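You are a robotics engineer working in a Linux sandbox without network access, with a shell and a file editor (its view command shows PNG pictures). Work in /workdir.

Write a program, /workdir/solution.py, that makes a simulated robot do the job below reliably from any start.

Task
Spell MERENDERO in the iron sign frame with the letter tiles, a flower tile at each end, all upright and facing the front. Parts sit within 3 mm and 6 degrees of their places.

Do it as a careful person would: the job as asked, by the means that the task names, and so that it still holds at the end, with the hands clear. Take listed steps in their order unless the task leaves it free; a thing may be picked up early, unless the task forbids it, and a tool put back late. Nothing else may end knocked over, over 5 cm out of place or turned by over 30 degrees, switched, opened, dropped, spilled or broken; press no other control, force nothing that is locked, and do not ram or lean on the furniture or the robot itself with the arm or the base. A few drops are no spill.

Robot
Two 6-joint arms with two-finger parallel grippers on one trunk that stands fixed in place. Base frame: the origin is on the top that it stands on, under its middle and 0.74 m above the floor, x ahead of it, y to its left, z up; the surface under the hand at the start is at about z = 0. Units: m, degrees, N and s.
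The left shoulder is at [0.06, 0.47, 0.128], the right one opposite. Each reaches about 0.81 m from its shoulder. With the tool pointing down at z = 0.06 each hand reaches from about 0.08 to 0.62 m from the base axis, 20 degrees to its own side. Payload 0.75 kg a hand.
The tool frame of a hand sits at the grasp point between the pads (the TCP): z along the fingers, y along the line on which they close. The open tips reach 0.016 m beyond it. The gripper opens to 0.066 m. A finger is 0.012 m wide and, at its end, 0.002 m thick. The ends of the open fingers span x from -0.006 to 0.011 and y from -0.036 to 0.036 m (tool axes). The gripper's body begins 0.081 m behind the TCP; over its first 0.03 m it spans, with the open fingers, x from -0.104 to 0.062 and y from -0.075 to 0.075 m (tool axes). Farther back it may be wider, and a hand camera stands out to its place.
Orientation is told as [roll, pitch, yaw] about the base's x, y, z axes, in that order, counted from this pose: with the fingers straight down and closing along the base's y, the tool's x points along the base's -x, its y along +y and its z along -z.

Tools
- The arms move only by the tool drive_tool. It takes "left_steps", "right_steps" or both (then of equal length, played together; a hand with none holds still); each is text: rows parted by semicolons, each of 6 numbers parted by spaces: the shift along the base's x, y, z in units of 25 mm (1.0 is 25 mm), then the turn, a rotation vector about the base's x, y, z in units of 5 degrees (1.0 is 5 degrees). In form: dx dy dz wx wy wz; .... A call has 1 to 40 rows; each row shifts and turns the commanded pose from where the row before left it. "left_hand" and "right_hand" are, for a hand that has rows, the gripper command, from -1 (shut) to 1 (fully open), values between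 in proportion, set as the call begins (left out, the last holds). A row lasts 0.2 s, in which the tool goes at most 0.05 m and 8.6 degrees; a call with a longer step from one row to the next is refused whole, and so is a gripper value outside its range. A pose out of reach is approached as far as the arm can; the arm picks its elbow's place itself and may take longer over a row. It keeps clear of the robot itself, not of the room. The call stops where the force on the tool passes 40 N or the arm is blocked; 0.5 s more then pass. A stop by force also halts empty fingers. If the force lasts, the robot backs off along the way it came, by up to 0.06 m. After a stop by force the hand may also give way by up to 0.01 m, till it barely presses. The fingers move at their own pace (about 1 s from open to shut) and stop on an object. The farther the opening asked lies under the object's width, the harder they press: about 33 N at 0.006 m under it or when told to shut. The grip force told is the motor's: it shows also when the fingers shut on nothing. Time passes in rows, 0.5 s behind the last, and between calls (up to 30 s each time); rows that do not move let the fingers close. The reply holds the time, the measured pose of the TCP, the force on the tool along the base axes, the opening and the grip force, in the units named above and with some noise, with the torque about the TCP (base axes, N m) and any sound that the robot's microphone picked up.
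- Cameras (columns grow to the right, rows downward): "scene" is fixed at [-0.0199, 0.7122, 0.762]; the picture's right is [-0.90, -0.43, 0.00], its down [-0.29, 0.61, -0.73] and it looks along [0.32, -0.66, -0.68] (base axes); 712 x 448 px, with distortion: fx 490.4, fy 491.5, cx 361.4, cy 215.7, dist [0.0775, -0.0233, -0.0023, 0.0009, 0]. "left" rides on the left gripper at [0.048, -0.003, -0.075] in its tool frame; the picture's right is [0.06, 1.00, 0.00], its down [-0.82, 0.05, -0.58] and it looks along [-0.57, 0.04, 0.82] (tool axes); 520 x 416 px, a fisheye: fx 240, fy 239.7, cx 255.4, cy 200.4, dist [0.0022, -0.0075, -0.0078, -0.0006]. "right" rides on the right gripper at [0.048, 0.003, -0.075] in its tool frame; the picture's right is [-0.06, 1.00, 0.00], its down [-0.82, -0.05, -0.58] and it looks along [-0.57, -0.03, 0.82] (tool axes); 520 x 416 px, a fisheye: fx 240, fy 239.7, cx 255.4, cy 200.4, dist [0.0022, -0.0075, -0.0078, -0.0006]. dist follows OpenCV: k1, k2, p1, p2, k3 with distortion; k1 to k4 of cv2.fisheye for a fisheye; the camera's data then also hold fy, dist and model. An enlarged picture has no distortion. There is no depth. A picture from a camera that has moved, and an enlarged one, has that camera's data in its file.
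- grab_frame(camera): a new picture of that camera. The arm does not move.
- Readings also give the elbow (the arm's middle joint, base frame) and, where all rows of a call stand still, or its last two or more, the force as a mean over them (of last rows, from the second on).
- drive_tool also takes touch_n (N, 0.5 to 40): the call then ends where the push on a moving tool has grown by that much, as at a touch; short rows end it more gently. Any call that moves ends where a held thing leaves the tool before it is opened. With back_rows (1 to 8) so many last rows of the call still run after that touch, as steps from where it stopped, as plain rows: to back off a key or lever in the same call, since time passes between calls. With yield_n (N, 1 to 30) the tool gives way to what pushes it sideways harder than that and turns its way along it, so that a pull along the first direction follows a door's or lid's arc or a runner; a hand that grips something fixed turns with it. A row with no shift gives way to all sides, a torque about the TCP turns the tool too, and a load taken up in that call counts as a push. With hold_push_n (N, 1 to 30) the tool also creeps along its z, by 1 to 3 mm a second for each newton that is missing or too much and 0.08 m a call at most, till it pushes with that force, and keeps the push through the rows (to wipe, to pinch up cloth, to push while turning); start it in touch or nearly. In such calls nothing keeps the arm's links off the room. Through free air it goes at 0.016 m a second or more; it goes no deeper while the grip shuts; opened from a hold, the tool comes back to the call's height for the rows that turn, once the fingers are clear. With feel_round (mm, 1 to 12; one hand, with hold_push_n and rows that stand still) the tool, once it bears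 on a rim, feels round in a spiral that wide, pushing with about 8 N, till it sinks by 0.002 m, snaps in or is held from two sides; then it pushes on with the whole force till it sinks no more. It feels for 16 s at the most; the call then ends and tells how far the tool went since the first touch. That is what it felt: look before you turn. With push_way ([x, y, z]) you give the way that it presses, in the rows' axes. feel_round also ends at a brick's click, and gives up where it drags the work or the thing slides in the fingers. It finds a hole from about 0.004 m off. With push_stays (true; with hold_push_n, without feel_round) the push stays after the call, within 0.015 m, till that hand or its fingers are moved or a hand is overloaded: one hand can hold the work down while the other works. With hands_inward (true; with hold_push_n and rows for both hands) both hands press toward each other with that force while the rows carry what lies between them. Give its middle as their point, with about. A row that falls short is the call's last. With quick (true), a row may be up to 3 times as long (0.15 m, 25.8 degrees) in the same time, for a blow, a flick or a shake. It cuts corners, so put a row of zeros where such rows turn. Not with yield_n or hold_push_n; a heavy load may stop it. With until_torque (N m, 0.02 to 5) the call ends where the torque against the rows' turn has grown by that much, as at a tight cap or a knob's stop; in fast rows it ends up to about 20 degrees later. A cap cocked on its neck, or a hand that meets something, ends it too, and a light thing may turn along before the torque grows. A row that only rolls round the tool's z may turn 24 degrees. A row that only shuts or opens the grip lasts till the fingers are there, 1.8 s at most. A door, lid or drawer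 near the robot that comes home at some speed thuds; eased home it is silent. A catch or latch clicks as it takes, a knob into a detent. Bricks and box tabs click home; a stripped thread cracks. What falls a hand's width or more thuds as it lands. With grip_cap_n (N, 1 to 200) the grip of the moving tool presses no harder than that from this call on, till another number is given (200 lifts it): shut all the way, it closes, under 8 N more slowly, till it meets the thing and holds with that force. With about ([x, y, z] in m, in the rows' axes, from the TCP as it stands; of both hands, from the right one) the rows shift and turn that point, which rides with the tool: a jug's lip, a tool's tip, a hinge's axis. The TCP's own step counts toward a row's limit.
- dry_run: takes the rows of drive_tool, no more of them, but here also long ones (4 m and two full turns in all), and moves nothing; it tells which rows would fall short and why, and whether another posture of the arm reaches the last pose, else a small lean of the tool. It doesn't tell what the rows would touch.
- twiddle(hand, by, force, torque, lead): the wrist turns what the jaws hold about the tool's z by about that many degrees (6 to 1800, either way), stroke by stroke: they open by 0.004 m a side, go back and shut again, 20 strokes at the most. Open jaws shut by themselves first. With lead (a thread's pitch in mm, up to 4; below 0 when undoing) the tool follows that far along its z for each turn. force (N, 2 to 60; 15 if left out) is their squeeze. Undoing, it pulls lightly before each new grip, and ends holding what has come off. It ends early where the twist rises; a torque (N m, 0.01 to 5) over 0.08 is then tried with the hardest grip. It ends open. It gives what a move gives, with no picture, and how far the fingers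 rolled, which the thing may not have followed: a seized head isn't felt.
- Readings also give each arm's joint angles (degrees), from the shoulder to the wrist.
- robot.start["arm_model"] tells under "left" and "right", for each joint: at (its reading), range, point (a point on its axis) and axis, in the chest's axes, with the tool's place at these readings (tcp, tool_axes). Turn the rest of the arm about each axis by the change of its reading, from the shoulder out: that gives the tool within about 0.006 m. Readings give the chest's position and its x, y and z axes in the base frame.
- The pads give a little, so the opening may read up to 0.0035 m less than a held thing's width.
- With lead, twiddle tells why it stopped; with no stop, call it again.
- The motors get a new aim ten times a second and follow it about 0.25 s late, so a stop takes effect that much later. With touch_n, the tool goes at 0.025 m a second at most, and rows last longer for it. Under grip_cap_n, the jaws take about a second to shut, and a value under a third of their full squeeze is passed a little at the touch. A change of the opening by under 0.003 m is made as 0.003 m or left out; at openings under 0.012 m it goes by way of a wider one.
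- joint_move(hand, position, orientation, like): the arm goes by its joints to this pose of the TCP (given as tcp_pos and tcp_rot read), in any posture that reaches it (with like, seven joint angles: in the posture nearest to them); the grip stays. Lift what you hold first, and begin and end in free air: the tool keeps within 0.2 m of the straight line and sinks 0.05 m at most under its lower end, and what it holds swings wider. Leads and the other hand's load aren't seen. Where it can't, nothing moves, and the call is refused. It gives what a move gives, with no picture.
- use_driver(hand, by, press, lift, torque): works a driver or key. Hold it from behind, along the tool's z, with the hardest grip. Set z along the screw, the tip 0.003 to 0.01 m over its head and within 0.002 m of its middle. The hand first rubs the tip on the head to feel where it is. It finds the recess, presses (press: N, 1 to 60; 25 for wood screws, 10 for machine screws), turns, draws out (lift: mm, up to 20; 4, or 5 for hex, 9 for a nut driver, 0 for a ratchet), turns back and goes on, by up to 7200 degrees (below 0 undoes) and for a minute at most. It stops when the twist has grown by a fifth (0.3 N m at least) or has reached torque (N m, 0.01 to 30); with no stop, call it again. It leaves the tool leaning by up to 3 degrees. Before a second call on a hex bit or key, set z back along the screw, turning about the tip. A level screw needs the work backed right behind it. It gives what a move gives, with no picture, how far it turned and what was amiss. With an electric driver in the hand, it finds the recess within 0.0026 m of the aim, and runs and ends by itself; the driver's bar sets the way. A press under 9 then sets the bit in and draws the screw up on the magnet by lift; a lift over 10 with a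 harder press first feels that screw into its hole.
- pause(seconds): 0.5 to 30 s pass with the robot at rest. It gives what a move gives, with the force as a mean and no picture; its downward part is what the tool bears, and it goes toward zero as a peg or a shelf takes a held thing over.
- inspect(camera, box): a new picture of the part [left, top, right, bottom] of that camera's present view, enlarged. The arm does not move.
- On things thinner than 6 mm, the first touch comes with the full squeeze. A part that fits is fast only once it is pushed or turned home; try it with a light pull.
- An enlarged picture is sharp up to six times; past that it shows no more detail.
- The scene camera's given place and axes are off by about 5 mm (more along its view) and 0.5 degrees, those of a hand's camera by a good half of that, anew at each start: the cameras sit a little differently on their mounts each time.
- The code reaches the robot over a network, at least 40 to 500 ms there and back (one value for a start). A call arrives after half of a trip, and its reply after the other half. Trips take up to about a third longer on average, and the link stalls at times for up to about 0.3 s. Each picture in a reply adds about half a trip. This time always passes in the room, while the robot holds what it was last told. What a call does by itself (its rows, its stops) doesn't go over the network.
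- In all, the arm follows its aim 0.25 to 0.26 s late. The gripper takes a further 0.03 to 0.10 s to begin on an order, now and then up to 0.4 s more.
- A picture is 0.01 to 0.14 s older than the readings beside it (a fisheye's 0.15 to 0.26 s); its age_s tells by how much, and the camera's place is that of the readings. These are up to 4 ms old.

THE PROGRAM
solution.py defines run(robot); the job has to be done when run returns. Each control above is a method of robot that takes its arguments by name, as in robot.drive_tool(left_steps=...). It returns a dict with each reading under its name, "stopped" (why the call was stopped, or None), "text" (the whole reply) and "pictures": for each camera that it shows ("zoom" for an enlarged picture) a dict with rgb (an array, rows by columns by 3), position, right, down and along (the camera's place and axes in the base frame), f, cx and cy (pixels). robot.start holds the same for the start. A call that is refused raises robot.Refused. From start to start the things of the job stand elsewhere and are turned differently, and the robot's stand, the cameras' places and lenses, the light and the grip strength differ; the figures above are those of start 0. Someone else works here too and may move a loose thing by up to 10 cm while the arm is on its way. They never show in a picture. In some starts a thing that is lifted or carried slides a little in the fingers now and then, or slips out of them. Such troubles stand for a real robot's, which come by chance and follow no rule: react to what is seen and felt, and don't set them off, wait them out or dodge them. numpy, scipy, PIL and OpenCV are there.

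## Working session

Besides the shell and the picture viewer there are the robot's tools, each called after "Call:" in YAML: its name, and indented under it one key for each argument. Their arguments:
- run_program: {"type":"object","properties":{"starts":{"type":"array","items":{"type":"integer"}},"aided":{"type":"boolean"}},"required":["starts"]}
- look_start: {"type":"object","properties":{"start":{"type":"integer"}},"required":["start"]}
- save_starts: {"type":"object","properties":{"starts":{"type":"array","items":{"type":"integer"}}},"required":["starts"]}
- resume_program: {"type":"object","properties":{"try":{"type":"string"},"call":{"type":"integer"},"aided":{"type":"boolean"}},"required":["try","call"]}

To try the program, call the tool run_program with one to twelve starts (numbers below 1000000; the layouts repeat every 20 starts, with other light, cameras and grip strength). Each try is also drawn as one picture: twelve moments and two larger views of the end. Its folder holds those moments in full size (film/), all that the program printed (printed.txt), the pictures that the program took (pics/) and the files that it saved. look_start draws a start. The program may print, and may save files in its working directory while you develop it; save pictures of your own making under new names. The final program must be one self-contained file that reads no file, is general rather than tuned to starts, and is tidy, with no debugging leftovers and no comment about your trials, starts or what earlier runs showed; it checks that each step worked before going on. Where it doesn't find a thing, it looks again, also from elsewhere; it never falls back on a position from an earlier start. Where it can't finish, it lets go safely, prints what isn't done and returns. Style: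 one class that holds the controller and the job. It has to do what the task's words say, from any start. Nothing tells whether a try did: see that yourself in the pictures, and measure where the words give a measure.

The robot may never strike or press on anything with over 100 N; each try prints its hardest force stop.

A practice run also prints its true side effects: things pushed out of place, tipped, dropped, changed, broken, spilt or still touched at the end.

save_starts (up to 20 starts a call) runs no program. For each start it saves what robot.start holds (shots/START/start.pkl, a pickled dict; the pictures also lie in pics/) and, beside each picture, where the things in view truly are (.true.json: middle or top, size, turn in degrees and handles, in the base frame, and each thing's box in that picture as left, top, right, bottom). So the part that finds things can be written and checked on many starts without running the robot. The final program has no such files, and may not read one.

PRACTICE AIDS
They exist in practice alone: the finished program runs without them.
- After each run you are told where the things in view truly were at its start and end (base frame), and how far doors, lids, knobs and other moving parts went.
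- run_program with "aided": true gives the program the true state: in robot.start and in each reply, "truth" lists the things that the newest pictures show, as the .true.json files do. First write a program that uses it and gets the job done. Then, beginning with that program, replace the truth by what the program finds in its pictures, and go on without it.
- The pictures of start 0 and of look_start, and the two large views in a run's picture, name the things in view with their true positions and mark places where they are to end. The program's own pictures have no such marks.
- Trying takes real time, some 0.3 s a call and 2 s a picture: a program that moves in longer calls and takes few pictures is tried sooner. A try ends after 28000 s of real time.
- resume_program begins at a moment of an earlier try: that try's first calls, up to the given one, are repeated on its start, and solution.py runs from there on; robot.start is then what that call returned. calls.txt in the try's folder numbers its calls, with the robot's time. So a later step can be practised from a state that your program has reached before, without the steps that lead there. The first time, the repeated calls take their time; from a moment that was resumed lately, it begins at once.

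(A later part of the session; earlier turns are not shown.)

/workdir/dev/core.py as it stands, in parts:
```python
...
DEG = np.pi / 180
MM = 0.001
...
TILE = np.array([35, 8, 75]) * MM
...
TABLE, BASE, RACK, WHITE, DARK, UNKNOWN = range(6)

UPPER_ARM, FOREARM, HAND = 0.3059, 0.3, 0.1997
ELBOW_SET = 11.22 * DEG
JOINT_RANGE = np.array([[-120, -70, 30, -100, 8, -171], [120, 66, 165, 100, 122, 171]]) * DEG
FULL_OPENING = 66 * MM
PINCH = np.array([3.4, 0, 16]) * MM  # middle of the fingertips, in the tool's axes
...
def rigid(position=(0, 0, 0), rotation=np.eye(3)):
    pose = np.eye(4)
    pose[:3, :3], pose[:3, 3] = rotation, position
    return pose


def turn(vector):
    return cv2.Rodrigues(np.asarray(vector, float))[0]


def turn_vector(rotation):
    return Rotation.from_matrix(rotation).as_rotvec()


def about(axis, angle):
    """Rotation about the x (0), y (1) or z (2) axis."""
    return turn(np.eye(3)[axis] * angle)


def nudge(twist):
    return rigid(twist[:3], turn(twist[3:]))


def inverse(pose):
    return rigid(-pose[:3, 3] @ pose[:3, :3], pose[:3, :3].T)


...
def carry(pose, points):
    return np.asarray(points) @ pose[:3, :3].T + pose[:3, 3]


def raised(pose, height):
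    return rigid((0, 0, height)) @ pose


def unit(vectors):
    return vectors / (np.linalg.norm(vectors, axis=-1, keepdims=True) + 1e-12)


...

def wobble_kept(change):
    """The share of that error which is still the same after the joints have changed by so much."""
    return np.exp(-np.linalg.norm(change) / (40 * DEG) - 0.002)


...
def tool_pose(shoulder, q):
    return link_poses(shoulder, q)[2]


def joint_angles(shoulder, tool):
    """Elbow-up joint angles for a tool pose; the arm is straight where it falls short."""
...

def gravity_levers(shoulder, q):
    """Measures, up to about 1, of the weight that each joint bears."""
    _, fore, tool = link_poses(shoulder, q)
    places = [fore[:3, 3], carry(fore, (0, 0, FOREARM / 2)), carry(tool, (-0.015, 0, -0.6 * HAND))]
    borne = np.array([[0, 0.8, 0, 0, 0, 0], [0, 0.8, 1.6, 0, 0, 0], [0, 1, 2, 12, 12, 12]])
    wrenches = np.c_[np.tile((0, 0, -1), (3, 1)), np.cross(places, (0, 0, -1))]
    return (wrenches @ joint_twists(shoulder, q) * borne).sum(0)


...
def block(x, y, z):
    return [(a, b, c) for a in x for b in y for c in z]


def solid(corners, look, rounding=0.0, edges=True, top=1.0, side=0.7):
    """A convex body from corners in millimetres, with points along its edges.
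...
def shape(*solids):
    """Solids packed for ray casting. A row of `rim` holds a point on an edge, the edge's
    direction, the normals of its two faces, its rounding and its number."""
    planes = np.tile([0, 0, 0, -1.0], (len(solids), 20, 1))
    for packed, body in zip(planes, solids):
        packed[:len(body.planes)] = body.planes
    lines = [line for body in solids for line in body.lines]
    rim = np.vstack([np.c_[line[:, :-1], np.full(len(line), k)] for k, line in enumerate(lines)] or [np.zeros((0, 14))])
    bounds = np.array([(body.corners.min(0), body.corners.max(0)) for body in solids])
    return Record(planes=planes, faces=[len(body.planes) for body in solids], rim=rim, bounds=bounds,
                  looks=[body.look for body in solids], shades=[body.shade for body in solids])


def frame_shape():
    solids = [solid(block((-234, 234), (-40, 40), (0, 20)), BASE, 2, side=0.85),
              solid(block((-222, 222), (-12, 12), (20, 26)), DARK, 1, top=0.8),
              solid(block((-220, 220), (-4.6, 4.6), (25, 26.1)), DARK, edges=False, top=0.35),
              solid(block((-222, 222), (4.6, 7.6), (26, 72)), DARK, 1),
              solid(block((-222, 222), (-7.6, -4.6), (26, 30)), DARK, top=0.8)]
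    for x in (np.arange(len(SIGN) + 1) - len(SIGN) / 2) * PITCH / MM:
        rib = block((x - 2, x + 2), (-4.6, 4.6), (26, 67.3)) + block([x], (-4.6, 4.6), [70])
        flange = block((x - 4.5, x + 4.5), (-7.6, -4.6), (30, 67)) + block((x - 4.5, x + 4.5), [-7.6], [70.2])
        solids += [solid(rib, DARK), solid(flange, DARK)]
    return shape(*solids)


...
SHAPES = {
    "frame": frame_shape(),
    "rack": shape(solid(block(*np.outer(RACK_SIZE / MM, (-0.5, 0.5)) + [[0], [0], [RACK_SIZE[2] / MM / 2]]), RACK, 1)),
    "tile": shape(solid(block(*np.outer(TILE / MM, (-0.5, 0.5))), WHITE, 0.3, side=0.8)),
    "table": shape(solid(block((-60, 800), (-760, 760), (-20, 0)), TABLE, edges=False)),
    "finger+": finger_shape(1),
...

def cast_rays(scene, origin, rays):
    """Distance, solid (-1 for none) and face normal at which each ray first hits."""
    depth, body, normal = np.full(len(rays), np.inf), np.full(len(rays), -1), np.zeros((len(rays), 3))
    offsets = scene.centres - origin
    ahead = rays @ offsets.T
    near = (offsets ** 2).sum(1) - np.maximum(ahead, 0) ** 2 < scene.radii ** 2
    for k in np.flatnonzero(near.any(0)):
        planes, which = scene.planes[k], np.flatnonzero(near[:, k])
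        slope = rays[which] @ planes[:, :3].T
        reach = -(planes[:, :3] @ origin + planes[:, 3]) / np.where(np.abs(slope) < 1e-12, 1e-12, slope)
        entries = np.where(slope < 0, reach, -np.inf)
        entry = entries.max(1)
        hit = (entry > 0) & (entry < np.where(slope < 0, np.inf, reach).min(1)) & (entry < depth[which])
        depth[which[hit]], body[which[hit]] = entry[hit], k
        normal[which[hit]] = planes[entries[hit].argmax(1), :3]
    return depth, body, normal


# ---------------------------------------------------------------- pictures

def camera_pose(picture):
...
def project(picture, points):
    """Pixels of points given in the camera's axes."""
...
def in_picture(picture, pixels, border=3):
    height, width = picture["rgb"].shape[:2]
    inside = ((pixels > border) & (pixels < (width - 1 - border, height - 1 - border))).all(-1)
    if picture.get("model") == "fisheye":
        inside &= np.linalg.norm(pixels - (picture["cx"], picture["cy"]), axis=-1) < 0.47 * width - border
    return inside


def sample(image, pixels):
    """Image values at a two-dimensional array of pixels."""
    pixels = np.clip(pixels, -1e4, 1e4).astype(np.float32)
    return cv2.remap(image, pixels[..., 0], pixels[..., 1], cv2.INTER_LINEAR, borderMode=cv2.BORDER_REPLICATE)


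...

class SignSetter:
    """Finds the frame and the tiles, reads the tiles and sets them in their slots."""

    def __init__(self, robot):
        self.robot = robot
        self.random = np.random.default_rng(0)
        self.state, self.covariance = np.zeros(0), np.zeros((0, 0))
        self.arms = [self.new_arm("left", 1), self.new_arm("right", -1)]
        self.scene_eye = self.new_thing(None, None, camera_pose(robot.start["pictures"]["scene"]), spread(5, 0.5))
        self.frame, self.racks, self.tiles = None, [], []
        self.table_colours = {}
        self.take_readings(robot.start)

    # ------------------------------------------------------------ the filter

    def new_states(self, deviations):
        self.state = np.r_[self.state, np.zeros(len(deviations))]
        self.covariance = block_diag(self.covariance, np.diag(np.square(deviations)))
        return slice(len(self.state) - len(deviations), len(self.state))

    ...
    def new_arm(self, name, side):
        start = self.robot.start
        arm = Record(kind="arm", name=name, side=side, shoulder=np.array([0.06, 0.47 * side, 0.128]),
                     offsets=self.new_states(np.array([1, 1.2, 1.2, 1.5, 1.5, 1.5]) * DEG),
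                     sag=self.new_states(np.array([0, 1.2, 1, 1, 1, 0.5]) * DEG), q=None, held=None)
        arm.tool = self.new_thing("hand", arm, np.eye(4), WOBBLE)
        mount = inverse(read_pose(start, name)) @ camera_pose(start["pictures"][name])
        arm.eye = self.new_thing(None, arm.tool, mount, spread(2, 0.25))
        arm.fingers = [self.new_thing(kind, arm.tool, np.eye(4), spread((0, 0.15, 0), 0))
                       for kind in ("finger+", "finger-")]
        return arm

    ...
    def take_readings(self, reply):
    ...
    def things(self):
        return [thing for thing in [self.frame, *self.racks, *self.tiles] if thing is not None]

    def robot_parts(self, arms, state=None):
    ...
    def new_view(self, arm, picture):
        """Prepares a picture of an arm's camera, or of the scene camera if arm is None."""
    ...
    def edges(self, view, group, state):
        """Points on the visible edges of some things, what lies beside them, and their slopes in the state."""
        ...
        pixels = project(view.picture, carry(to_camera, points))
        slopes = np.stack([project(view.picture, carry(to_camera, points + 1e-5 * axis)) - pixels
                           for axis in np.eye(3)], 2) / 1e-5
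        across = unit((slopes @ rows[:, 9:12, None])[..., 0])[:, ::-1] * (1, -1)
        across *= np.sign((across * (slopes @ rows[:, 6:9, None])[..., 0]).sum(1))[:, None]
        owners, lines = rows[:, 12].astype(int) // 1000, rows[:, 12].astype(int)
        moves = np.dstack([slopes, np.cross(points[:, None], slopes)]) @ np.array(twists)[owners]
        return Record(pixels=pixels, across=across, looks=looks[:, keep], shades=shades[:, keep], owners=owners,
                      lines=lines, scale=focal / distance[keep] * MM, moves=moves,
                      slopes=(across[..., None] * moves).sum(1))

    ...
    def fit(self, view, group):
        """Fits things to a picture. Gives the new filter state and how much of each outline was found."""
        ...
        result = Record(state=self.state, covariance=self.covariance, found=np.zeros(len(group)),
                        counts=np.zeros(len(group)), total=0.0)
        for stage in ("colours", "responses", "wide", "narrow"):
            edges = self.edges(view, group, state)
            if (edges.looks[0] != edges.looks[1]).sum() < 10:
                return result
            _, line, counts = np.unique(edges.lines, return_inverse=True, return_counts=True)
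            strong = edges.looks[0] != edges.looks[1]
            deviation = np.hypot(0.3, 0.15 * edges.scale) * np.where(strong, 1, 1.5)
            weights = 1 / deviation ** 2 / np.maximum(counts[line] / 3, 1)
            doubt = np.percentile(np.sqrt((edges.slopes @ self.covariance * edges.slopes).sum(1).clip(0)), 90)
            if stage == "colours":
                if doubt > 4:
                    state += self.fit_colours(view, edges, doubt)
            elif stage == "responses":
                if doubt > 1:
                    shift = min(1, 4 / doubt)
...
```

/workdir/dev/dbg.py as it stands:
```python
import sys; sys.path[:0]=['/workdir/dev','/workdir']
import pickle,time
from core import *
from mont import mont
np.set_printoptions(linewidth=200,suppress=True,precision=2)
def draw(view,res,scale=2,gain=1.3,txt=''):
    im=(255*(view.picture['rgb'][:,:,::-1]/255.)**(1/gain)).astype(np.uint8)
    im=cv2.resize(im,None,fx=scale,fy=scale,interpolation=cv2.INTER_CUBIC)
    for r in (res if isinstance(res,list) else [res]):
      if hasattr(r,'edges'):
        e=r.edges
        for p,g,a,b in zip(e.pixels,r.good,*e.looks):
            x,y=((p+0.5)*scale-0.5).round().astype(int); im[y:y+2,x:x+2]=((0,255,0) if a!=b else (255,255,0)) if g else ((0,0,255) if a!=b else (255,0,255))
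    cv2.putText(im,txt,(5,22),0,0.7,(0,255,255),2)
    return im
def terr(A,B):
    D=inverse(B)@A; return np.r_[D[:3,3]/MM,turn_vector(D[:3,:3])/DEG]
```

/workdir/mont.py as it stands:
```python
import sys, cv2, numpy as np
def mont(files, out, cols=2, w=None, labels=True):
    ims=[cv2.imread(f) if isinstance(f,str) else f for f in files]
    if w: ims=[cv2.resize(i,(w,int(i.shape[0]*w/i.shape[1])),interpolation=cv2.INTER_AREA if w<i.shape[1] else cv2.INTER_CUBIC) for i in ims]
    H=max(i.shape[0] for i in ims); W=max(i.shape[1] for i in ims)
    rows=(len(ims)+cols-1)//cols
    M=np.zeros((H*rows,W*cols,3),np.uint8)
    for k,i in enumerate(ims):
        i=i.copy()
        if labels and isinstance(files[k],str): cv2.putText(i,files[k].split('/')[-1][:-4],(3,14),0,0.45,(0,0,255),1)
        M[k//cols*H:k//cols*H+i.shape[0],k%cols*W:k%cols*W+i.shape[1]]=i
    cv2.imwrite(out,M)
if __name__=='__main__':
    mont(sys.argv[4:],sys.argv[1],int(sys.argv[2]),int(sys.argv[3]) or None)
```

```bash
cd /workdir/dev; python3 - <<'E'
s=open('core.py').read()
s=s.replace('''BASE, 2, side=0.85),
              solid(block((-222, 222), (-12, 12), (20, 26)), DARK, 1, top=0.8),''','''BASE, 2.5, side=0.85),
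              solid(block((-222, 222), (-11.8, 11.8), (20, 26)), DARK, 1.5, top=0.7),''')
s=s.replace("(-7.6, -4.6), (26, 30)), DARK, top=0.8)]","(-7.6, -4.6), (26, 30.5)), DARK, top=0.7)]")
s=s.replace("(-4.6, 4.6), (25, 26.1)), DARK","(-4.6, 4.6), (25, 27)), DARK")
s=s.replace("(-4.6, 4.6), (26, 67.3))","(-4.6, 4.6), (27, 67))")
s=s.replace('''lines=lines, scale=focal / distance[keep] * MM, moves=moves,''','''lines=lines, scale=focal / distance[keep] * MM, moves=moves, shadowed=points[:, 2] < 1.5 * MM,''')
s=s.replace("np.where(strong, 1, 1.5)","np.where(strong & ~edges.shadowed, 1, 1.7)")
s=s.replace('''sag=self.new_states(np.array([0, 1.2, 1, 1, 1, 0.5]) * DEG), q=None, held=None)''','''sag=self.new_states(np.array([0, 0.6, 0.6, 0.6, 0.6, 0.3]) * DEG), q=None, held=None,
                     aim=None, heading=np.zeros(6), lag=LAG.copy(), lag_doubt=np.eye(4) * LAG_SPREAD[..., None] ** 2)''')
s=s.replace('''def wobble_kept(change):''','''# A joint stops short of its aim by a weighted sum of lag_terms; first guesses of the weights.
LAG = np.array([[0, 0, 0.3, 0], [0, 0, 0.45, 0.4], [0, 0, 0.45, 0.2],
                [0, 0, 0.25, 0], [0, 0, 0.3, 0.1], [0, 0, 0.25, 0]]) * DEG
LAG_SPREAD = np.tile([0.2, 0.4, 0.15, 0.15], (6, 1)) * DEG


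def lag_terms(levers, heading):
    return np.c_[np.ones(6), levers, heading, heading * np.abs(levers)]


def wobble_kept(change):''')
s=s.replace('''def cast_rays(''','''def skin(kind, spacing):
    """Points spread over the faces of a shape."""
    points = []
    for corners in SHAPES[kind].corners:
        for a, b, c in corners[ConvexHull(corners).simplices]:
            shares = np.linspace(0, 1, int(max(np.linalg.norm([a - b, b - c, c - a], axis=1)) / spacing) + 2)
            points += [a + u * (b - a) + v * (c - a) for u in shares for v in shares if u + v < 1.001]
    points = np.array(points)
    return points[np.unique(np.round(points / spacing), axis=0, return_index=True)[1]]


SKINS = {"hand": skin("hand", 12 * MM), "finger+": skin("finger+", 4 * MM), "finger-": skin("finger-", 4 * MM),
         "tile": skin("tile", 6 * MM)}


def hand_points(opening):
    """Points on the gripper, and the room that each of them should be left."""
    points = np.vstack([SKINS["hand"], SKINS["finger+"] + (0, opening / 2, 0), SKINS["finger-"] - (0, opening / 2, 0)])
    return points, np.interp(points[:, 2], (-0.08, -0.03, 0.016), (8 * MM, 2 * MM, 0))


def gaps(boxes, points):
    """Each point's distance, along the nearest face's normal, from the nearest of some boxes."""
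    poses, halves = boxes
    local = (points - poses[:, None, :3, 3]) @ poses[:, :3, :3]
    return (np.abs(local) - halves[:, None]).max(2).min(0)


def cast_rays(''')
s=s.replace("rim=rim, bounds=bounds,\n","rim=rim, bounds=bounds,\n                  corners=[body.corners for body in solids],\n")
s=s.replace('''# ---------------------------------------------------------------- pictures
''','''# ---------------------------------------------------------------- grasps

def new_grasp(closing, approach, pinch, cost):
    """A pose of the tool in a tile's axes; the fingertips meet at pinch."""
    rotation = np.c_[np.cross(closing, approach), closing, approach]
    width = abs(closing @ TILE)
    return Record(tool=rigid(np.array(pinch) * MM - rotation @ PINCH, rotation), width=width, cost=cost,
                  by_faces=width < 0.02, opening=min(width + 34 * MM, 58 * MM))


def all_grasps():
    """Tiles are held by their faces; grasps by the edges reach farther and turn fallen tiles."""
    grasps = []
    for side in (1, -1):
        closing = np.array([0, side, 0])
        for lean in (-10, 0, 10, 20, 30, 40, 55):
            approach = turn(-closing * lean * DEG) @ (0, 0, -1)
            grasps.append(new_grasp(closing, approach, (0, 0, 19), ((lean - 8) / 25) ** 2))
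        closing = np.array([side, 0, 0])
        for lean in range(-165, 181, 15):
            approach = about(0, lean * DEG) @ (0, 0, -1)
            depth = np.sign(approach[1].round(3)) * max(3 - 5.2 * abs(approach[2]), -0.5)
            for height in ([0] if abs(lean) == 90 else [-28 * np.sign(approach[2])]):
                grasps.append(new_grasp(closing, approach, (0, depth, height), 4 + abs(approach[2])))
    return grasps


GRASPS = all_grasps()


# ---------------------------------------------------------------- pictures
''')
s=s.replace('''class SignSetter:''','''def best_block(inside, around, size):
    """Score and pose of the level rectangle that gathers most evidence on and round it."""
    u, v = (np.mgrid[-54:55, -54:55] * CELL).astype(np.float32)
    best = -np.inf, None
    for yaw in np.arange(0, 180, 3) * DEG:
        beyond = np.maximum(np.abs(u * np.cos(yaw) + v * np.sin(yaw)) - size[0] / 2,
                            np.abs(v * np.cos(yaw) - u * np.sin(yaw)) - size[1] / 2)
        scores = sum(cv2.filter2D(evidence, -1, mask.astype(np.float32), borderType=cv2.BORDER_CONSTANT)
                     for evidence, mask in ((inside, beyond < 0), (around, (beyond > 0) & (beyond < 0.03))))
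        cell = np.unravel_index(scores.argmax(), scores.shape)
        if scores[cell] > best[0]:
            best = scores[cell], rigid(TABLE_GRID[cell], about(2, yaw))
    return best[0] * CELL ** 2 / size[0] / size[1], best[1]


class Setback(Exception):
    """A step did not work out; the job can go on from a fresh look."""


class SignSetter:''')
s=s.replace('''UPPER_ARM, FOREARM''','''CELL = 5 * MM
TABLE_GRID = np.moveaxis(np.mgrid[-0.03:0.75:CELL, -0.7:0.7:CELL, 0:1][..., 0], 0, -1)

CRUISE = 0.14  # height above which the hand and its load travel
REACH = 0.595  # farthest distance of the wrist from the shoulder
UPPER_ARM, FOREARM''',1)
s+='''
    def observe(self, view):
        """Takes in a picture. Each thing's `seen` then tells if it was there, or None if out of view."""
        group = self.things()
        for thing in group:
            thing.seen = None
        for _ in range(2):
            result = self.fit(view, group)
            for thing, found, count in zip(group, result.found, result.counts):
                thing.seen = bool(found > 0.42) if count >= 10 else None
            agreeing = [thing for thing in group if thing.seen is not False]
            if not any(thing.seen for thing in group):
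                return view
            if len(agreeing) == len(group):
                break
            group = agreeing
        self.state, self.covariance = result.state, result.covariance
        return view

    def take_picture(self, arm, points=None):
        """A new view; given points, it is enlarged to show just them."""
        name = arm.name if arm else "scene"
        if points is None:
            return self.new_view(arm, self.robot.grab_frame(camera=name)["pictures"][name])
        whole = self.robot.start["pictures"][name]
        pixels = project(whole, carry(inverse(self.pose(arm.eye if arm else self.scene_eye)), points))
        size = np.array(whole["rgb"].shape[1::-1])
        half = min(max(np.ptp(pixels, axis=0).max() / 2 + 12, 45), 140)
        centre = np.clip((pixels.min(0) + pixels.max(0)) / 2, half, size - half)
        box = [int(value) for value in np.r_[centre - half, centre + half]]
        return self.new_view(arm, self.robot.inspect(camera=name, box=box)["pictures"]["zoom"])

    def look(self, arm, points=None):
        return self.observe(self.take_picture(arm, points))

    def from_above(self, views, height):
        """For each look, how much the views show it at the cells of a level plane."""
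        cells = TABLE_GRID + (0, 0, height)
        scene, total = self.scene(without=self.things()), 0
        for view in views:
            camera = self.camera(view)
            local = carry(inverse(camera), cells)
            pixels = project(view.picture, local)
            bodies = cast_rays(scene, camera[:3, 3], unit(cells - camera[:3, 3]).reshape(-1, 3))[1]
            clear = (scene.looks[bodies] == TABLE).reshape(cells.shape[:2])
            clear &= in_picture(view.picture, pixels) & (local[..., 2] > 0)
            total += np.array([sample(share, pixels) * clear for share in view.shares])
        return total / np.maximum(total.sum(0), 1)

    def face_print(self, view, pose, scene):
        """The front of a tile at this pose, rectified, and which of its points are in view."""
        camera = self.camera(view)
        points = carry(pose, FACE_GRID)
        rays = points - camera[:3, 3]
        distance = np.linalg.norm(rays, axis=-1)
        local = carry(inverse(camera), points)
        pixels = project(view.picture, local)
        depth = cast_rays(scene, camera[:3, 3], unit(rays).reshape(-1, 3))[0].reshape(distance.shape)
        clear = (depth > distance - MM) & in_picture(view.picture, pixels) & (local[..., 2] > 0)
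        sharpness = unit(rays.mean((0, 1))) @ pose[:3, 1] * view.picture["f"] / distance.mean() * MM
        return sample(view.smooth, pixels), clear, sharpness

    # ------------------------------------------------------------ moving

    def joints_for(self, arm, pose):
        """The joint readings at which the tool truly has this pose."""
        keep = wobble_kept(joint_angles(arm.shoulder, pose) - joint_angles(arm.shoulder, self.pose(arm.tool)))
        q = joint_angles(arm.shoulder, pose @ inverse(nudge(keep * self.state[arm.tool.at])))
        q -= self.state[arm.offsets]
        return q - self.state[arm.sag] * gravity_levers(arm.shoulder, q)

    def within_reach(self, arm, pose, reach=REACH):
        """The pose, drawn toward the shoulder as far as need be."""
        wrist = carry(pose, (0, 0, -HAND)) - arm.shoulder
        share = min(1, np.sqrt(max(reach ** 2 - wrist[2] ** 2, 0)) / np.hypot(*wrist[:2]))
        return rigid(wrist * (1, 1, 0) * (share - 1)) @ pose

    def strain(self, arm, pose):
        """How near a pose takes the arm to its limits; infinite beyond them."""
        span = np.linalg.norm(carry(pose, (0, 0, -HAND)) - arm.shoulder)
        if span > REACH - 6 * MM:
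            return np.inf
        q = joint_angles(arm.shoulder, pose)
        room = np.minimum(q - JOINT_RANGE[0], JOINT_RANGE[1] - q).min()
        if room < 2 * DEG:
            return np.inf
        return (max(0, span - 0.54) / 0.04) ** 2 + max(0, 1 - room / (20 * DEG)) ** 2 + 0.3 * q[3] ** 2 + 0.05 * abs(q[5])

    def follow(self, arm, path, opening=None, free=True):
        """Drives an arm through joint readings, aiming past each by the friction of its joints."""
        aim, q, moved, rows = arm.aim, arm.q, np.zeros(6, bool), []
        for goal in path:
            goal = np.clip(goal, JOINT_RANGE[0] - DEG, JOINT_RANGE[1] + DEG)
            moving = np.abs(goal - q) > 0.04 * DEG
            arm.heading = np.where(moving, np.sign(goal - q), arm.heading)
            lag = (arm.lag * lag_terms(gravity_levers(arm.shoulder, goal), arm.heading)).sum(1)
            next_aim = np.where(moving, goal + lag, aim)
            rows += rows_between(arm.shoulder, aim, next_aim)
            aim, q, moved = next_aim, np.where(moving, goal, q), moved | moving
        before = arm.q
        self.drive(arm, rows, opening)
        arm.aim = aim
        if free:
            self.learn_friction(arm, moved, arm.q - before)

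    def drive(self, arm, rows, opening=None):
        hand = {} if opening is None else {arm.name + "_hand": float(np.clip(2 * opening / FULL_OPENING - 1, -1, 1))}
        for first in range(0, len(rows), 40):
            text = "; ".join(" ".join(f"{value:.4f}" for value in row) for row in rows[first:first + 40])
            reply = self.robot.drive_tool(**{arm.name + "_steps": text}, **hand)
            self.take_readings(reply)
            if reply["stopped"] or any("as far as" in key for key in reply):
                arm.aim, arm.heading, arm.in_step = arm.q, np.zeros(6), False
                raise Setback(f"the {arm.name} arm was stopped: {reply['stopped'] or 'out of reach'}")

    def learn_friction(self, arm, moved, change):
        drift = 1 - wobble_kept(change) ** 2
        arm.lag_doubt += np.diag(np.square([0.1, 0, 0.08, 0])) * DEG ** 2 * (drift + 0.05)
        for joint, terms in enumerate(lag_terms(arm.levers, arm.heading)):
            if moved[joint]:
                doubt = arm.lag_doubt[joint]
                gain = doubt @ terms / (terms @ doubt @ terms + (0.05 * DEG) ** 2)
                arm.lag[joint] += gain * (arm.aim[joint] - arm.q[joint] - terms @ arm.lag[joint])
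                doubt -= np.outer(gain, terms @ doubt)

    def grip(self, arm, opening):
        self.drive(arm, [np.zeros(6)], opening)

    def straight(self, arm, pose, speed=0.1, **options):
        """Moves the tool along a line."""
        way = eased([self.pose(arm.tool), pose], speed)
        self.follow(arm, [self.joints_for(arm, self.within_reach(arm, step)) for step in way], **options)

    def settle(self, arm, pose, point, tolerance):
        """Corrects the tool's pose till a point that rides on it is where it should be."""
        for _ in range(4):
            present = self.pose(arm.tool)
            if (np.linalg.norm((carry(present, point) - carry(pose, point)) * (1, 1, 0.6)) < tolerance
                    and np.linalg.norm(turn_vector(present[:3, :3].T @ pose[:3, :3])) < 1.2 * DEG):
                return
            self.straight(arm, pose)

    def cruising(self, arm, pose):
        """The pose, lifted till the hand and its load pass over everything."""
        points = hand_points(arm.width)[0]
        if arm.held:
            points = np.vstack([points, carry(arm.held.base, SKINS["tile"])])
        return self.within_reach(arm, raised(pose, max(0, CRUISE - carry(pose, points)[:, 2].min())))

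    def travel(self, arm, pose, opening=None):
        """Takes the hand up, over everything and down to a pose, with the other arm out of the way."""
        for other in self.arms:
            if other is not arm and not other.parked:
                self.park(other)
        self.fly(arm, pose, opening)

    def fly(self, arm, pose, opening=None):
        arm.parked = False
        if not arm.in_step:
            self.get_in_step(arm)
        present = self.pose(arm.tool)
        first, last = (joint_angles(arm.shoulder, self.cruising(arm, end)) for end in (present, pose))
        shares = np.linspace(0, 1, 2 + int(np.abs(last - first).max() / (8 * DEG)))
        over = [self.cruising(arm, tool_pose(arm.shoulder, first + share * (last - first))) for share in shares]
        way = eased([present, *over, pose], 0.2)
        self.follow(arm, [self.joints_for(arm, self.within_reach(arm, step)) for step in way], opening)

    def get_in_step(self, arm):
        """Gives the arm an absolute aim, so that the rows start from a known command."""
        above = self.cruising(arm, self.pose(arm.tool))
        if above[2, 3] > self.pose(arm.tool)[2, 3] + 2 * MM:
            self.straight(arm, above, free=False)
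        aim = arm.q
        pose = tool_pose(arm.shoulder, aim)
        angles = Rotation.from_matrix(pose[:3, :3] * (-1, 1, -1)).as_euler("xyz", degrees=True)
        self.take_readings(self.robot.joint_move(hand=arm.name, position=pose[:3, 3].tolist(),
                                                 orientation=angles.tolist()))
        arm.aim, arm.in_step = aim, True

    def park(self, arm):
        self.fly(arm, rigid((0.3, 0.53 * arm.side, 0.26), about(1, np.pi)))
        arm.parked = True

    def boxes(self, without=None):
        """Everything that stands still, as boxes."""
        parts = [(thing.kind, self.pose(thing)) for thing in self.things() if thing is not without]
        poses, halves = [], []
        for kind, pose in parts + self.robot_parts([]) + [("table", np.eye(4))]:
            bounds = FRAME_BOXES if kind == "frame" else SHAPES[kind].bounds
            poses += [pose @ rigid(corners.mean(0)) for corners in bounds]
            halves += list(np.ptp(bounds, axis=1) / 2)
        return np.array(poses), np.array(halves)

    def viewpoints(self, point, normal):
        """Arms and tool poses from which a face at this point is seen well, the best first."""
        boxes, (points, _), found = self.boxes(), hand_points(FULL_OPENING), []
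        bearing = np.arctan2(normal[1], normal[0])
        for arm in self.arms:
            for swing in np.array([0, -20, 20, -40, 40, -65, 65, -100, 100, -140, 140, 180]) * DEG:
                for height in np.array([45, 55, 65, 80]) * DEG:
                    for aside in np.array([33, 10]) * DEG:
                        sight = about(2, bearing + swing) @ about(1, -height - np.pi / 2)
                        rotation = sight @ about(1, -aside) @ about(2, np.pi)
                        pose = rigid(point - 0.27 * sight[:, 2] - rotation @ arm.eye.base[:3, 3], rotation)
                        squareness = -sight[:, 2] @ normal
                        merit = squareness - 0.08 * self.strain(arm, pose) - 0.03 * arm.parked
                        if squareness > 0.2 and merit > 0 and gaps(boxes, carry(pose, points)).min() > 0.03:
                            found.append((merit, arm, pose))
        return [(arm, pose) for _, arm, pose in sorted(found, key=lambda entry: -entry[0])]
'''
s=s.replace("aim=None, heading","in_step=False, parked=False, heading")
s=s.replace('''        self.take_readings(robot.start)
''','''        self.take_readings(robot.start)
        for arm in self.arms:
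            arm.aim = arm.q
''')
s=s.replace('''def gravity_levers(''','''def rows_between(shoulder, first, last):
    """Rows for drive_tool that take the command from one set of joint angles to another."""
    a, b = tool_pose(shoulder, first), tool_pose(shoulder, last)
    row = np.r_[(b[:3, 3] - a[:3, 3]) / 0.025, turn_vector(b[:3, :3] @ a[:3, :3].T) / (5 * DEG)]
    if np.linalg.norm(row[:3]) < 1.95 and np.linalg.norm(row[3:]) < 1.68:
        return [row]
    return rows_between(shoulder, first, (first + last) / 2) + rows_between(shoulder, (first + last) / 2, last)


def gravity_levers(''')
s=s.replace('''def unit(vectors):''','''def eased(poses, speed):
    """Poses one row apart along a way through some poses, with a gentle start and end."""
    turns = [turn_vector(a[:3, :3].T @ b[:3, :3]) for a, b in zip(poses, poses[1:])]
    shifts = np.diff([pose[:3, 3] for pose in poses], axis=0)
    marks = np.cumsum(np.r_[0, np.maximum(np.linalg.norm(shifts, axis=1), 0.3 * np.linalg.norm(turns, axis=1)) + 1e-9])
    count = int(marks[-1] / (0.2 * speed)) + 2
    paces = np.minimum(np.minimum(np.arange(count) + 1.5, count - np.arange(count)), 3)
    way = []
    for mark in np.interp(np.cumsum(paces) / paces.sum() * marks[-1], marks, np.arange(len(poses))):
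        k = min(int(mark), len(turns) - 1)
        way.append(rigid(poses[k][:3, 3] + (mark - k) * shifts[k], poses[k][:3, :3] @ turn((mark - k) * turns[k])))
    return way


def unit(vectors):''')
s=s.replace('''def skin(kind''','''FRAME_BOXES = np.array([[(-234, -40, 0), (234, 40, 20)], [(-222, -7.6, 20), (222, 7.6, 72)]]) * MM
FACE_GRID = np.array([[(x, -4, z) for x in np.arange(-15.5, 16)] for z in np.arange(35.5, -36, -1)]) * MM


def skin(kind''')
s+='''
    # ------------------------------------------------------------ finding the things

    def overview(self, attempt=0):
        """Views of the table from the scene camera and from both hands, held high."""
        views = []
        ahead, aside, yaw = [(0.22, 0.28, 20), (0.33, 0.22, 0), (0.2, 0.42, 60), (0.38, 0.4, 30)][attempt % 4]
        for arm in self.arms:
            rotation = about(2, -arm.side * yaw * DEG) @ about(1, 165 * DEG)
            self.fly(arm, rigid((ahead, aside * arm.side, 0.36), rotation), FULL_OPENING)
        for arm in self.arms:
            views.append(self.take_picture(arm))
            result = self.fit(views[-1], arm.fingers)
            if result.total > 0.7:
                self.state, self.covariance = result.state, result.covariance
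        return views + [self.take_picture(None)]
'''
open('core.py','w').write(s)
E
cat > devrun.py <<'E'
import sys; sys.path[:0]=['/workdir/dev','/workdir']
from dbg import *
import core, traceback, copy
class Rec:
    def __init__(s,robot): s.r=robot; s.start=robot.start; s.Refused=robot.Refused; s.log=[('start',{},robot.start)]; s.truth=robot.start.get('truth')
    def __getattr__(s,name):
        def f(**k):
            r=getattr(s.r,name)(**k); s.log.append((name,k,r)); s.truth=r.get('truth',s.truth); return r
        return f
    def save(s): pickle.dump(s.log,open('log.pkl','wb'))
E
cat > ../solution.py <<'E'
import sys; sys.path.insert(0,'/workdir/dev')
from devrun import *
def run(robot):
    R=Rec(robot); S=SignSetter(R)
    try:
        S.overview()
        for a in S.arms: print((a.aim-a.q)/DEG)
    finally: R.save()
E
python3 -c "
import time;t=time.time()
import core;print(time.time()-t,[(k,len(v)) for k,v in core.SKINS.items()],len(core.GRASPS))
g=core.GRASPS[4];print((core.inverse(g.tool)).round(3))"
```

```text
0.41362452507019043 [('hand', 645), ('finger+', 682), ('finger-', 682), ('tile', 218)] 62
[[-0.866  0.    -0.5    0.013]
 [ 0.     1.     0.     0.   ]
 [ 0.5    0.    -0.866  0.032]
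 [ 0.     0.     0.     1.   ]]
```

Call:
run_program:
  starts: [0,1,2,3,4,6]
  aided: true

```text
start 0: the program ran to its end; ended at 8 s after 7 calls; force stops 0; side effects: none; picture: runs/007_start0/film.png
truly, at the start (base frame, m): iron sign frame middle [0.257, 0.035, 0.036], turned 81.0 degrees; flower tile middle [0.36, 0.375, 0.042], turned -90.0 degrees; letter tile middle [0.26, -0.263, 0.042], turned -90.0 degrees; letter tile middle [0.26, 0.323, 0.042], turned -90.0 degrees; letter tile middle [0.36, 0.427, 0.042], turned -90.0 degrees; letter tile middle [0.36, -0.315, 0.042], turned -90.0 degrees; letter tile middle [0.26, 0.427, 0.042], turned -90.0 degrees; letter tile middle [0.26, -0.367, 0.042], turned -90.0 degrees; letter tile middle [0.26, -0.315, 0.042], turned -90.0 degrees; letter tile middle [0.36, -0.263, 0.042], turned -90.0 degrees; letter tile middle [0.26, 0.375, 0.042], turned -90.0 degrees; flower tile middle [0.36, 0.323, 0.042], turned -90.0 degrees
truly, at the end (base frame, m): iron sign frame middle [0.257, 0.035, 0.036], turned 81.0 degrees; flower tile middle [0.36, 0.375, 0.042], turned -90.0 degrees; letter tile middle [0.26, -0.263, 0.042], turned -90.0 degrees; letter tile middle [0.26, 0.323, 0.042], turned -90.0 degrees; letter tile middle [0.36, 0.427, 0.042], turned -90.0 degrees; letter tile middle [0.36, -0.315, 0.042], turned -90.0 degrees; letter tile middle [0.26, 0.427, 0.042], turned -90.0 degrees; letter tile middle [0.26, -0.367, 0.042], turned -90.0 degrees; letter tile middle [0.26, -0.315, 0.042], turned -90.0 degrees; letter tile middle [0.36, -0.263, 0.042], turned -90.0 degrees; letter tile middle [0.26, 0.375, 0.042], turned -90.0 degrees; flower tile middle [0.36,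 0.323, 0.042], turned -90.0 degrees
[ 0.12 -0.68 -0.42  0.08  0.14  0.01]
[ 0.06 -0.85 -0.76 -0.07  0.3   0.08]

start 1: the program ran to its end; ended at 7 s after 7 calls; force stops 0; side effects: none; picture: runs/007_start1/film.png
truly, at the start (base frame, m): iron sign frame middle [0.418, 0.033, 0.036], turned -158.0 degrees; flower tile middle [0.24, -0.275, 0.042], turned 90.0 degrees; letter tile middle [0.34, 0.363, 0.042], turned 90.0 degrees; letter tile middle [0.34, -0.223, 0.042], turned 90.0 degrees; letter tile middle [0.24, -0.327, 0.042], turned 90.0 degrees; letter tile middle [0.24, 0.415, 0.042], turned 90.0 degrees; letter tile middle [0.34, -0.327, 0.042], turned 90.0 degrees; letter tile middle [0.34, 0.467, 0.042], turned 90.0 degrees; letter tile middle [0.34, 0.415, 0.042], turned 90.0 degrees; letter tile middle [0.24, 0.363, 0.042], turned 90.0 degrees; letter tile middle [0.34, -0.275, 0.042], turned 90.0 degrees; flower tile middle [0.24, -0.223, 0.042], turned 90.0 degrees
truly, at the end (base frame, m): iron sign frame middle [0.418, 0.033, 0.036], turned -158.0 degrees; flower tile middle [0.24, -0.275, 0.042], turned 90.0 degrees; letter tile middle [0.34, 0.363, 0.042], turned 90.0 degrees; letter tile middle [0.34, -0.223, 0.042], turned 90.0 degrees; letter tile middle [0.24, -0.327, 0.042], turned 90.0 degrees; letter tile middle [0.24, 0.415, 0.042], turned 90.0 degrees; letter tile middle [0.34, -0.327, 0.042], turned 90.0 degrees; letter tile middle [0.34, 0.467, 0.042], turned 90.0 degrees; letter tile middle [0.34, 0.415, 0.042], turned 90.0 degrees; letter tile middle [0.24, 0.363, 0.042], turned 90.0 degrees; letter tile middle [0.34, -0.275, 0.042], turned 90.0 degrees; flower tile middle [0.24, -0.223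, 0.042], turned 90.0 degrees
[-0.31 -0.54 -0.49  0.25  0.19  0.11]
[-0.33 -1.02  0.51 -0.03 -0.1  -0.51]

start 2: the program ran to its end; ended at 8 s after 7 calls; force stops 0; side effects: none; picture: runs/007_start2/film.png
truly, at the start (base frame, m): iron sign frame middle [0.188, 0.015, 0.036], turned -103.0 degrees; flower tile middle [0.31, 0.375, 0.042], turned -90.0 degrees; letter tile middle [0.21, -0.263, 0.042], turned -90.0 degrees; letter tile middle [0.21, 0.323, 0.042], turned -90.0 degrees; letter tile middle [0.31, 0.427, 0.042], turned -90.0 degrees; letter tile middle [0.31, -0.315, 0.042], turned -90.0 degrees; letter tile middle [0.21, 0.427, 0.042], turned -90.0 degrees; letter tile middle [0.21, -0.367, 0.042], turned -90.0 degrees; letter tile middle [0.21, -0.315, 0.042], turned -90.0 degrees; letter tile middle [0.31, -0.263, 0.042], turned -90.0 degrees; letter tile middle [0.21, 0.375, 0.042], turned -90.0 degrees; flower tile middle [0.31, 0.323, 0.042], turned -90.0 degrees
truly, at the end (base frame, m): iron sign frame middle [0.188, 0.015, 0.036], turned -103.0 degrees; flower tile middle [0.31, 0.375, 0.042], turned -90.0 degrees; letter tile middle [0.21, -0.263, 0.042], turned -90.0 degrees; letter tile middle [0.21, 0.323, 0.042], turned -90.0 degrees; letter tile middle [0.31, 0.427, 0.042], turned -90.0 degrees; letter tile middle [0.31, -0.315, 0.042], turned -90.0 degrees; letter tile middle [0.21, 0.427, 0.042], turned -90.0 degrees; letter tile middle [0.21, -0.367, 0.042], turned -90.0 degrees; letter tile middle [0.21, -0.315, 0.042], turned -90.0 degrees; letter tile middle [0.31, -0.263, 0.042], turned -90.0 degrees; letter tile middle [0.21, 0.375, 0.042], turned -90.0 degrees; flower tile middle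 [0.31, 0.323, 0.042], turned -90.0 degrees
[-0.21 -0.89  0.13  0.18 -0.3   0.06]
[ 0.01 -0.83 -0.15 -0.37  0.15 -0.23]

start 3: the program ran to its end; ended at 8 s after 7 calls; force stops 0; side effects: none; picture: runs/007_start3/film.png
truly, at the start (base frame, m): iron sign frame middle [0.282, 0.118, 0.036], turned -4.0 degrees; flower tile middle [0.36, 0.375, 0.042], turned -90.0 degrees; letter tile middle [0.26, -0.263, 0.042], turned -90.0 degrees; letter tile middle [0.26, 0.323, 0.042], turned -90.0 degrees; letter tile middle [0.36, 0.427, 0.042], turned -90.0 degrees; letter tile middle [0.36, -0.315, 0.042], turned -90.0 degrees; letter tile middle [0.26, 0.427, 0.042], turned -90.0 degrees; letter tile middle [0.26, -0.367, 0.042], turned -90.0 degrees; letter tile middle [0.26, -0.315, 0.042], turned -90.0 degrees; letter tile middle [0.36, -0.263, 0.042], turned -90.0 degrees; letter tile middle [0.26, 0.375, 0.042], turned -90.0 degrees; flower tile middle [0.36, 0.323, 0.042], turned -90.0 degrees
truly, at the end (base frame, m): iron sign frame middle [0.282, 0.118, 0.036], turned -4.0 degrees; flower tile middle [0.36, 0.375, 0.042], turned -90.0 degrees; letter tile middle [0.26, -0.263, 0.042], turned -90.0 degrees; letter tile middle [0.26, 0.323, 0.042], turned -90.0 degrees; letter tile middle [0.36, 0.427, 0.042], turned -90.0 degrees; letter tile middle [0.36, -0.315, 0.042], turned -90.0 degrees; letter tile middle [0.26, 0.427, 0.042], turned -90.0 degrees; letter tile middle [0.26, -0.367, 0.042], turned -90.0 degrees; letter tile middle [0.26, -0.315, 0.042], turned -90.0 degrees; letter tile middle [0.36, -0.263, 0.042], turned -90.0 degrees; letter tile middle [0.26, 0.375, 0.042], turned -90.0 degrees; flower tile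 middle [0.36, 0.323, 0.042], turned -90.0 degrees
[-0.1  -1.05  0.05  0.07 -0.72 -0.02]
[-0.54 -0.85 -0.62  0.04 -0.05 -0.64]

start 4: the program ran to its end; ended at 8 s after 7 calls; force stops 0; side effects: none; picture: runs/007_start4/film.png
truly, at the start (base frame, m): iron sign frame middle [0.302, -0.116, 0.036], turned 36.0 degrees; flower tile middle [0.36, 0.275, 0.042], turned -90.0 degrees; letter tile middle [0.26, -0.363, 0.042], turned -90.0 degrees; letter tile middle [0.26, 0.223, 0.042], turned -90.0 degrees; letter tile middle [0.36, 0.327, 0.042], turned -90.0 degrees; letter tile middle [0.36, -0.415, 0.042], turned -90.0 degrees; letter tile middle [0.26, 0.327, 0.042], turned -90.0 degrees; letter tile middle [0.26, -0.467, 0.042], turned -90.0 degrees; letter tile middle [0.26, -0.415, 0.042], turned -90.0 degrees; letter tile middle [0.36, -0.363, 0.042], turned -90.0 degrees; letter tile middle [0.26, 0.275, 0.042], turned -90.0 degrees; flower tile middle [0.36, 0.223, 0.042], turned -90.0 degrees
truly, at the end (base frame, m): iron sign frame middle [0.302, -0.116, 0.036], turned 36.0 degrees; flower tile middle [0.36, 0.275, 0.042], turned -90.0 degrees; letter tile middle [0.26, -0.363, 0.042], turned -90.0 degrees; letter tile middle [0.26, 0.223, 0.042], turned -90.0 degrees; letter tile middle [0.36, 0.327, 0.042], turned -90.0 degrees; letter tile middle [0.36, -0.415, 0.042], turned -90.0 degrees; letter tile middle [0.26, 0.327, 0.042], turned -90.0 degrees; letter tile middle [0.26, -0.467, 0.042], turned -90.0 degrees; letter tile middle [0.26, -0.415, 0.042], turned -90.0 degrees; letter tile middle [0.36, -0.363, 0.042], turned -90.0 degrees; letter tile middle [0.26, 0.275, 0.042], turned -90.0 degrees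; flower tile middle [0.36, 0.223, 0.042], turned -90.0 degrees
[ 0.01 -0.92 -0.02  0.16 -0.09  0.39]
[ 0.48 -0.91  0.11 -0.26  0.1   0.28]

start 6: the program ran to its end; ended at 8 s after 7 calls; force stops 0; side effects: none; picture: runs/007_start6/film.png
truly, at the start (base frame, m): iron sign frame middle [0.298, -0.16, 0.036], turned -16.0 degrees; flower tile middle [0.36, 0.275, 0.042], turned -90.0 degrees; letter tile middle [0.26, -0.363, 0.042], turned -90.0 degrees; letter tile middle [0.26, 0.223, 0.042], turned -90.0 degrees; letter tile middle [0.36, 0.327, 0.042], turned -90.0 degrees; letter tile middle [0.36, -0.415, 0.042], turned -90.0 degrees; letter tile middle [0.26, 0.327, 0.042], turned -90.0 degrees; letter tile middle [0.26, -0.467, 0.042], turned -90.0 degrees; letter tile middle [0.26, -0.415, 0.042], turned -90.0 degrees; letter tile middle [0.36, -0.363, 0.042], turned -90.0 degrees; letter tile middle [0.26, 0.275, 0.042], turned -90.0 degrees; flower tile middle [0.36, 0.223, 0.042], turned -90.0 degrees
truly, at the end (base frame, m): iron sign frame middle [0.298, -0.16, 0.036], turned -16.0 degrees; flower tile middle [0.36, 0.275, 0.042], turned -90.0 degrees; letter tile middle [0.26, -0.363, 0.042], turned -90.0 degrees; letter tile middle [0.26, 0.223, 0.042], turned -90.0 degrees; letter tile middle [0.36, 0.327, 0.042], turned -90.0 degrees; letter tile middle [0.36, -0.415, 0.042], turned -90.0 degrees; letter tile middle [0.26, 0.327, 0.042], turned -90.0 degrees; letter tile middle [0.26, -0.467, 0.042], turned -90.0 degrees; letter tile middle [0.26, -0.415, 0.042], turned -90.0 degrees; letter tile middle [0.36, -0.363, 0.042], turned -90.0 degrees; letter tile middle [0.26, 0.275, 0.042], turned -90.0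 degrees; flower tile middle [0.36, 0.223, 0.042], turned -90.0 degrees
[-0.38 -0.8   0.19  0.23 -0.23  0.07]
[-0.03 -0.8  -0.12  0.    0.15 -0.28]
```

```bash
cd /workdir; python3 mont.py pics/a.png 6 340 $(for s in 0 1 2 3 4 6; do ls runs/007_start$s/pics/00[5-7]*.png; done)
```

```text
(no output)
```

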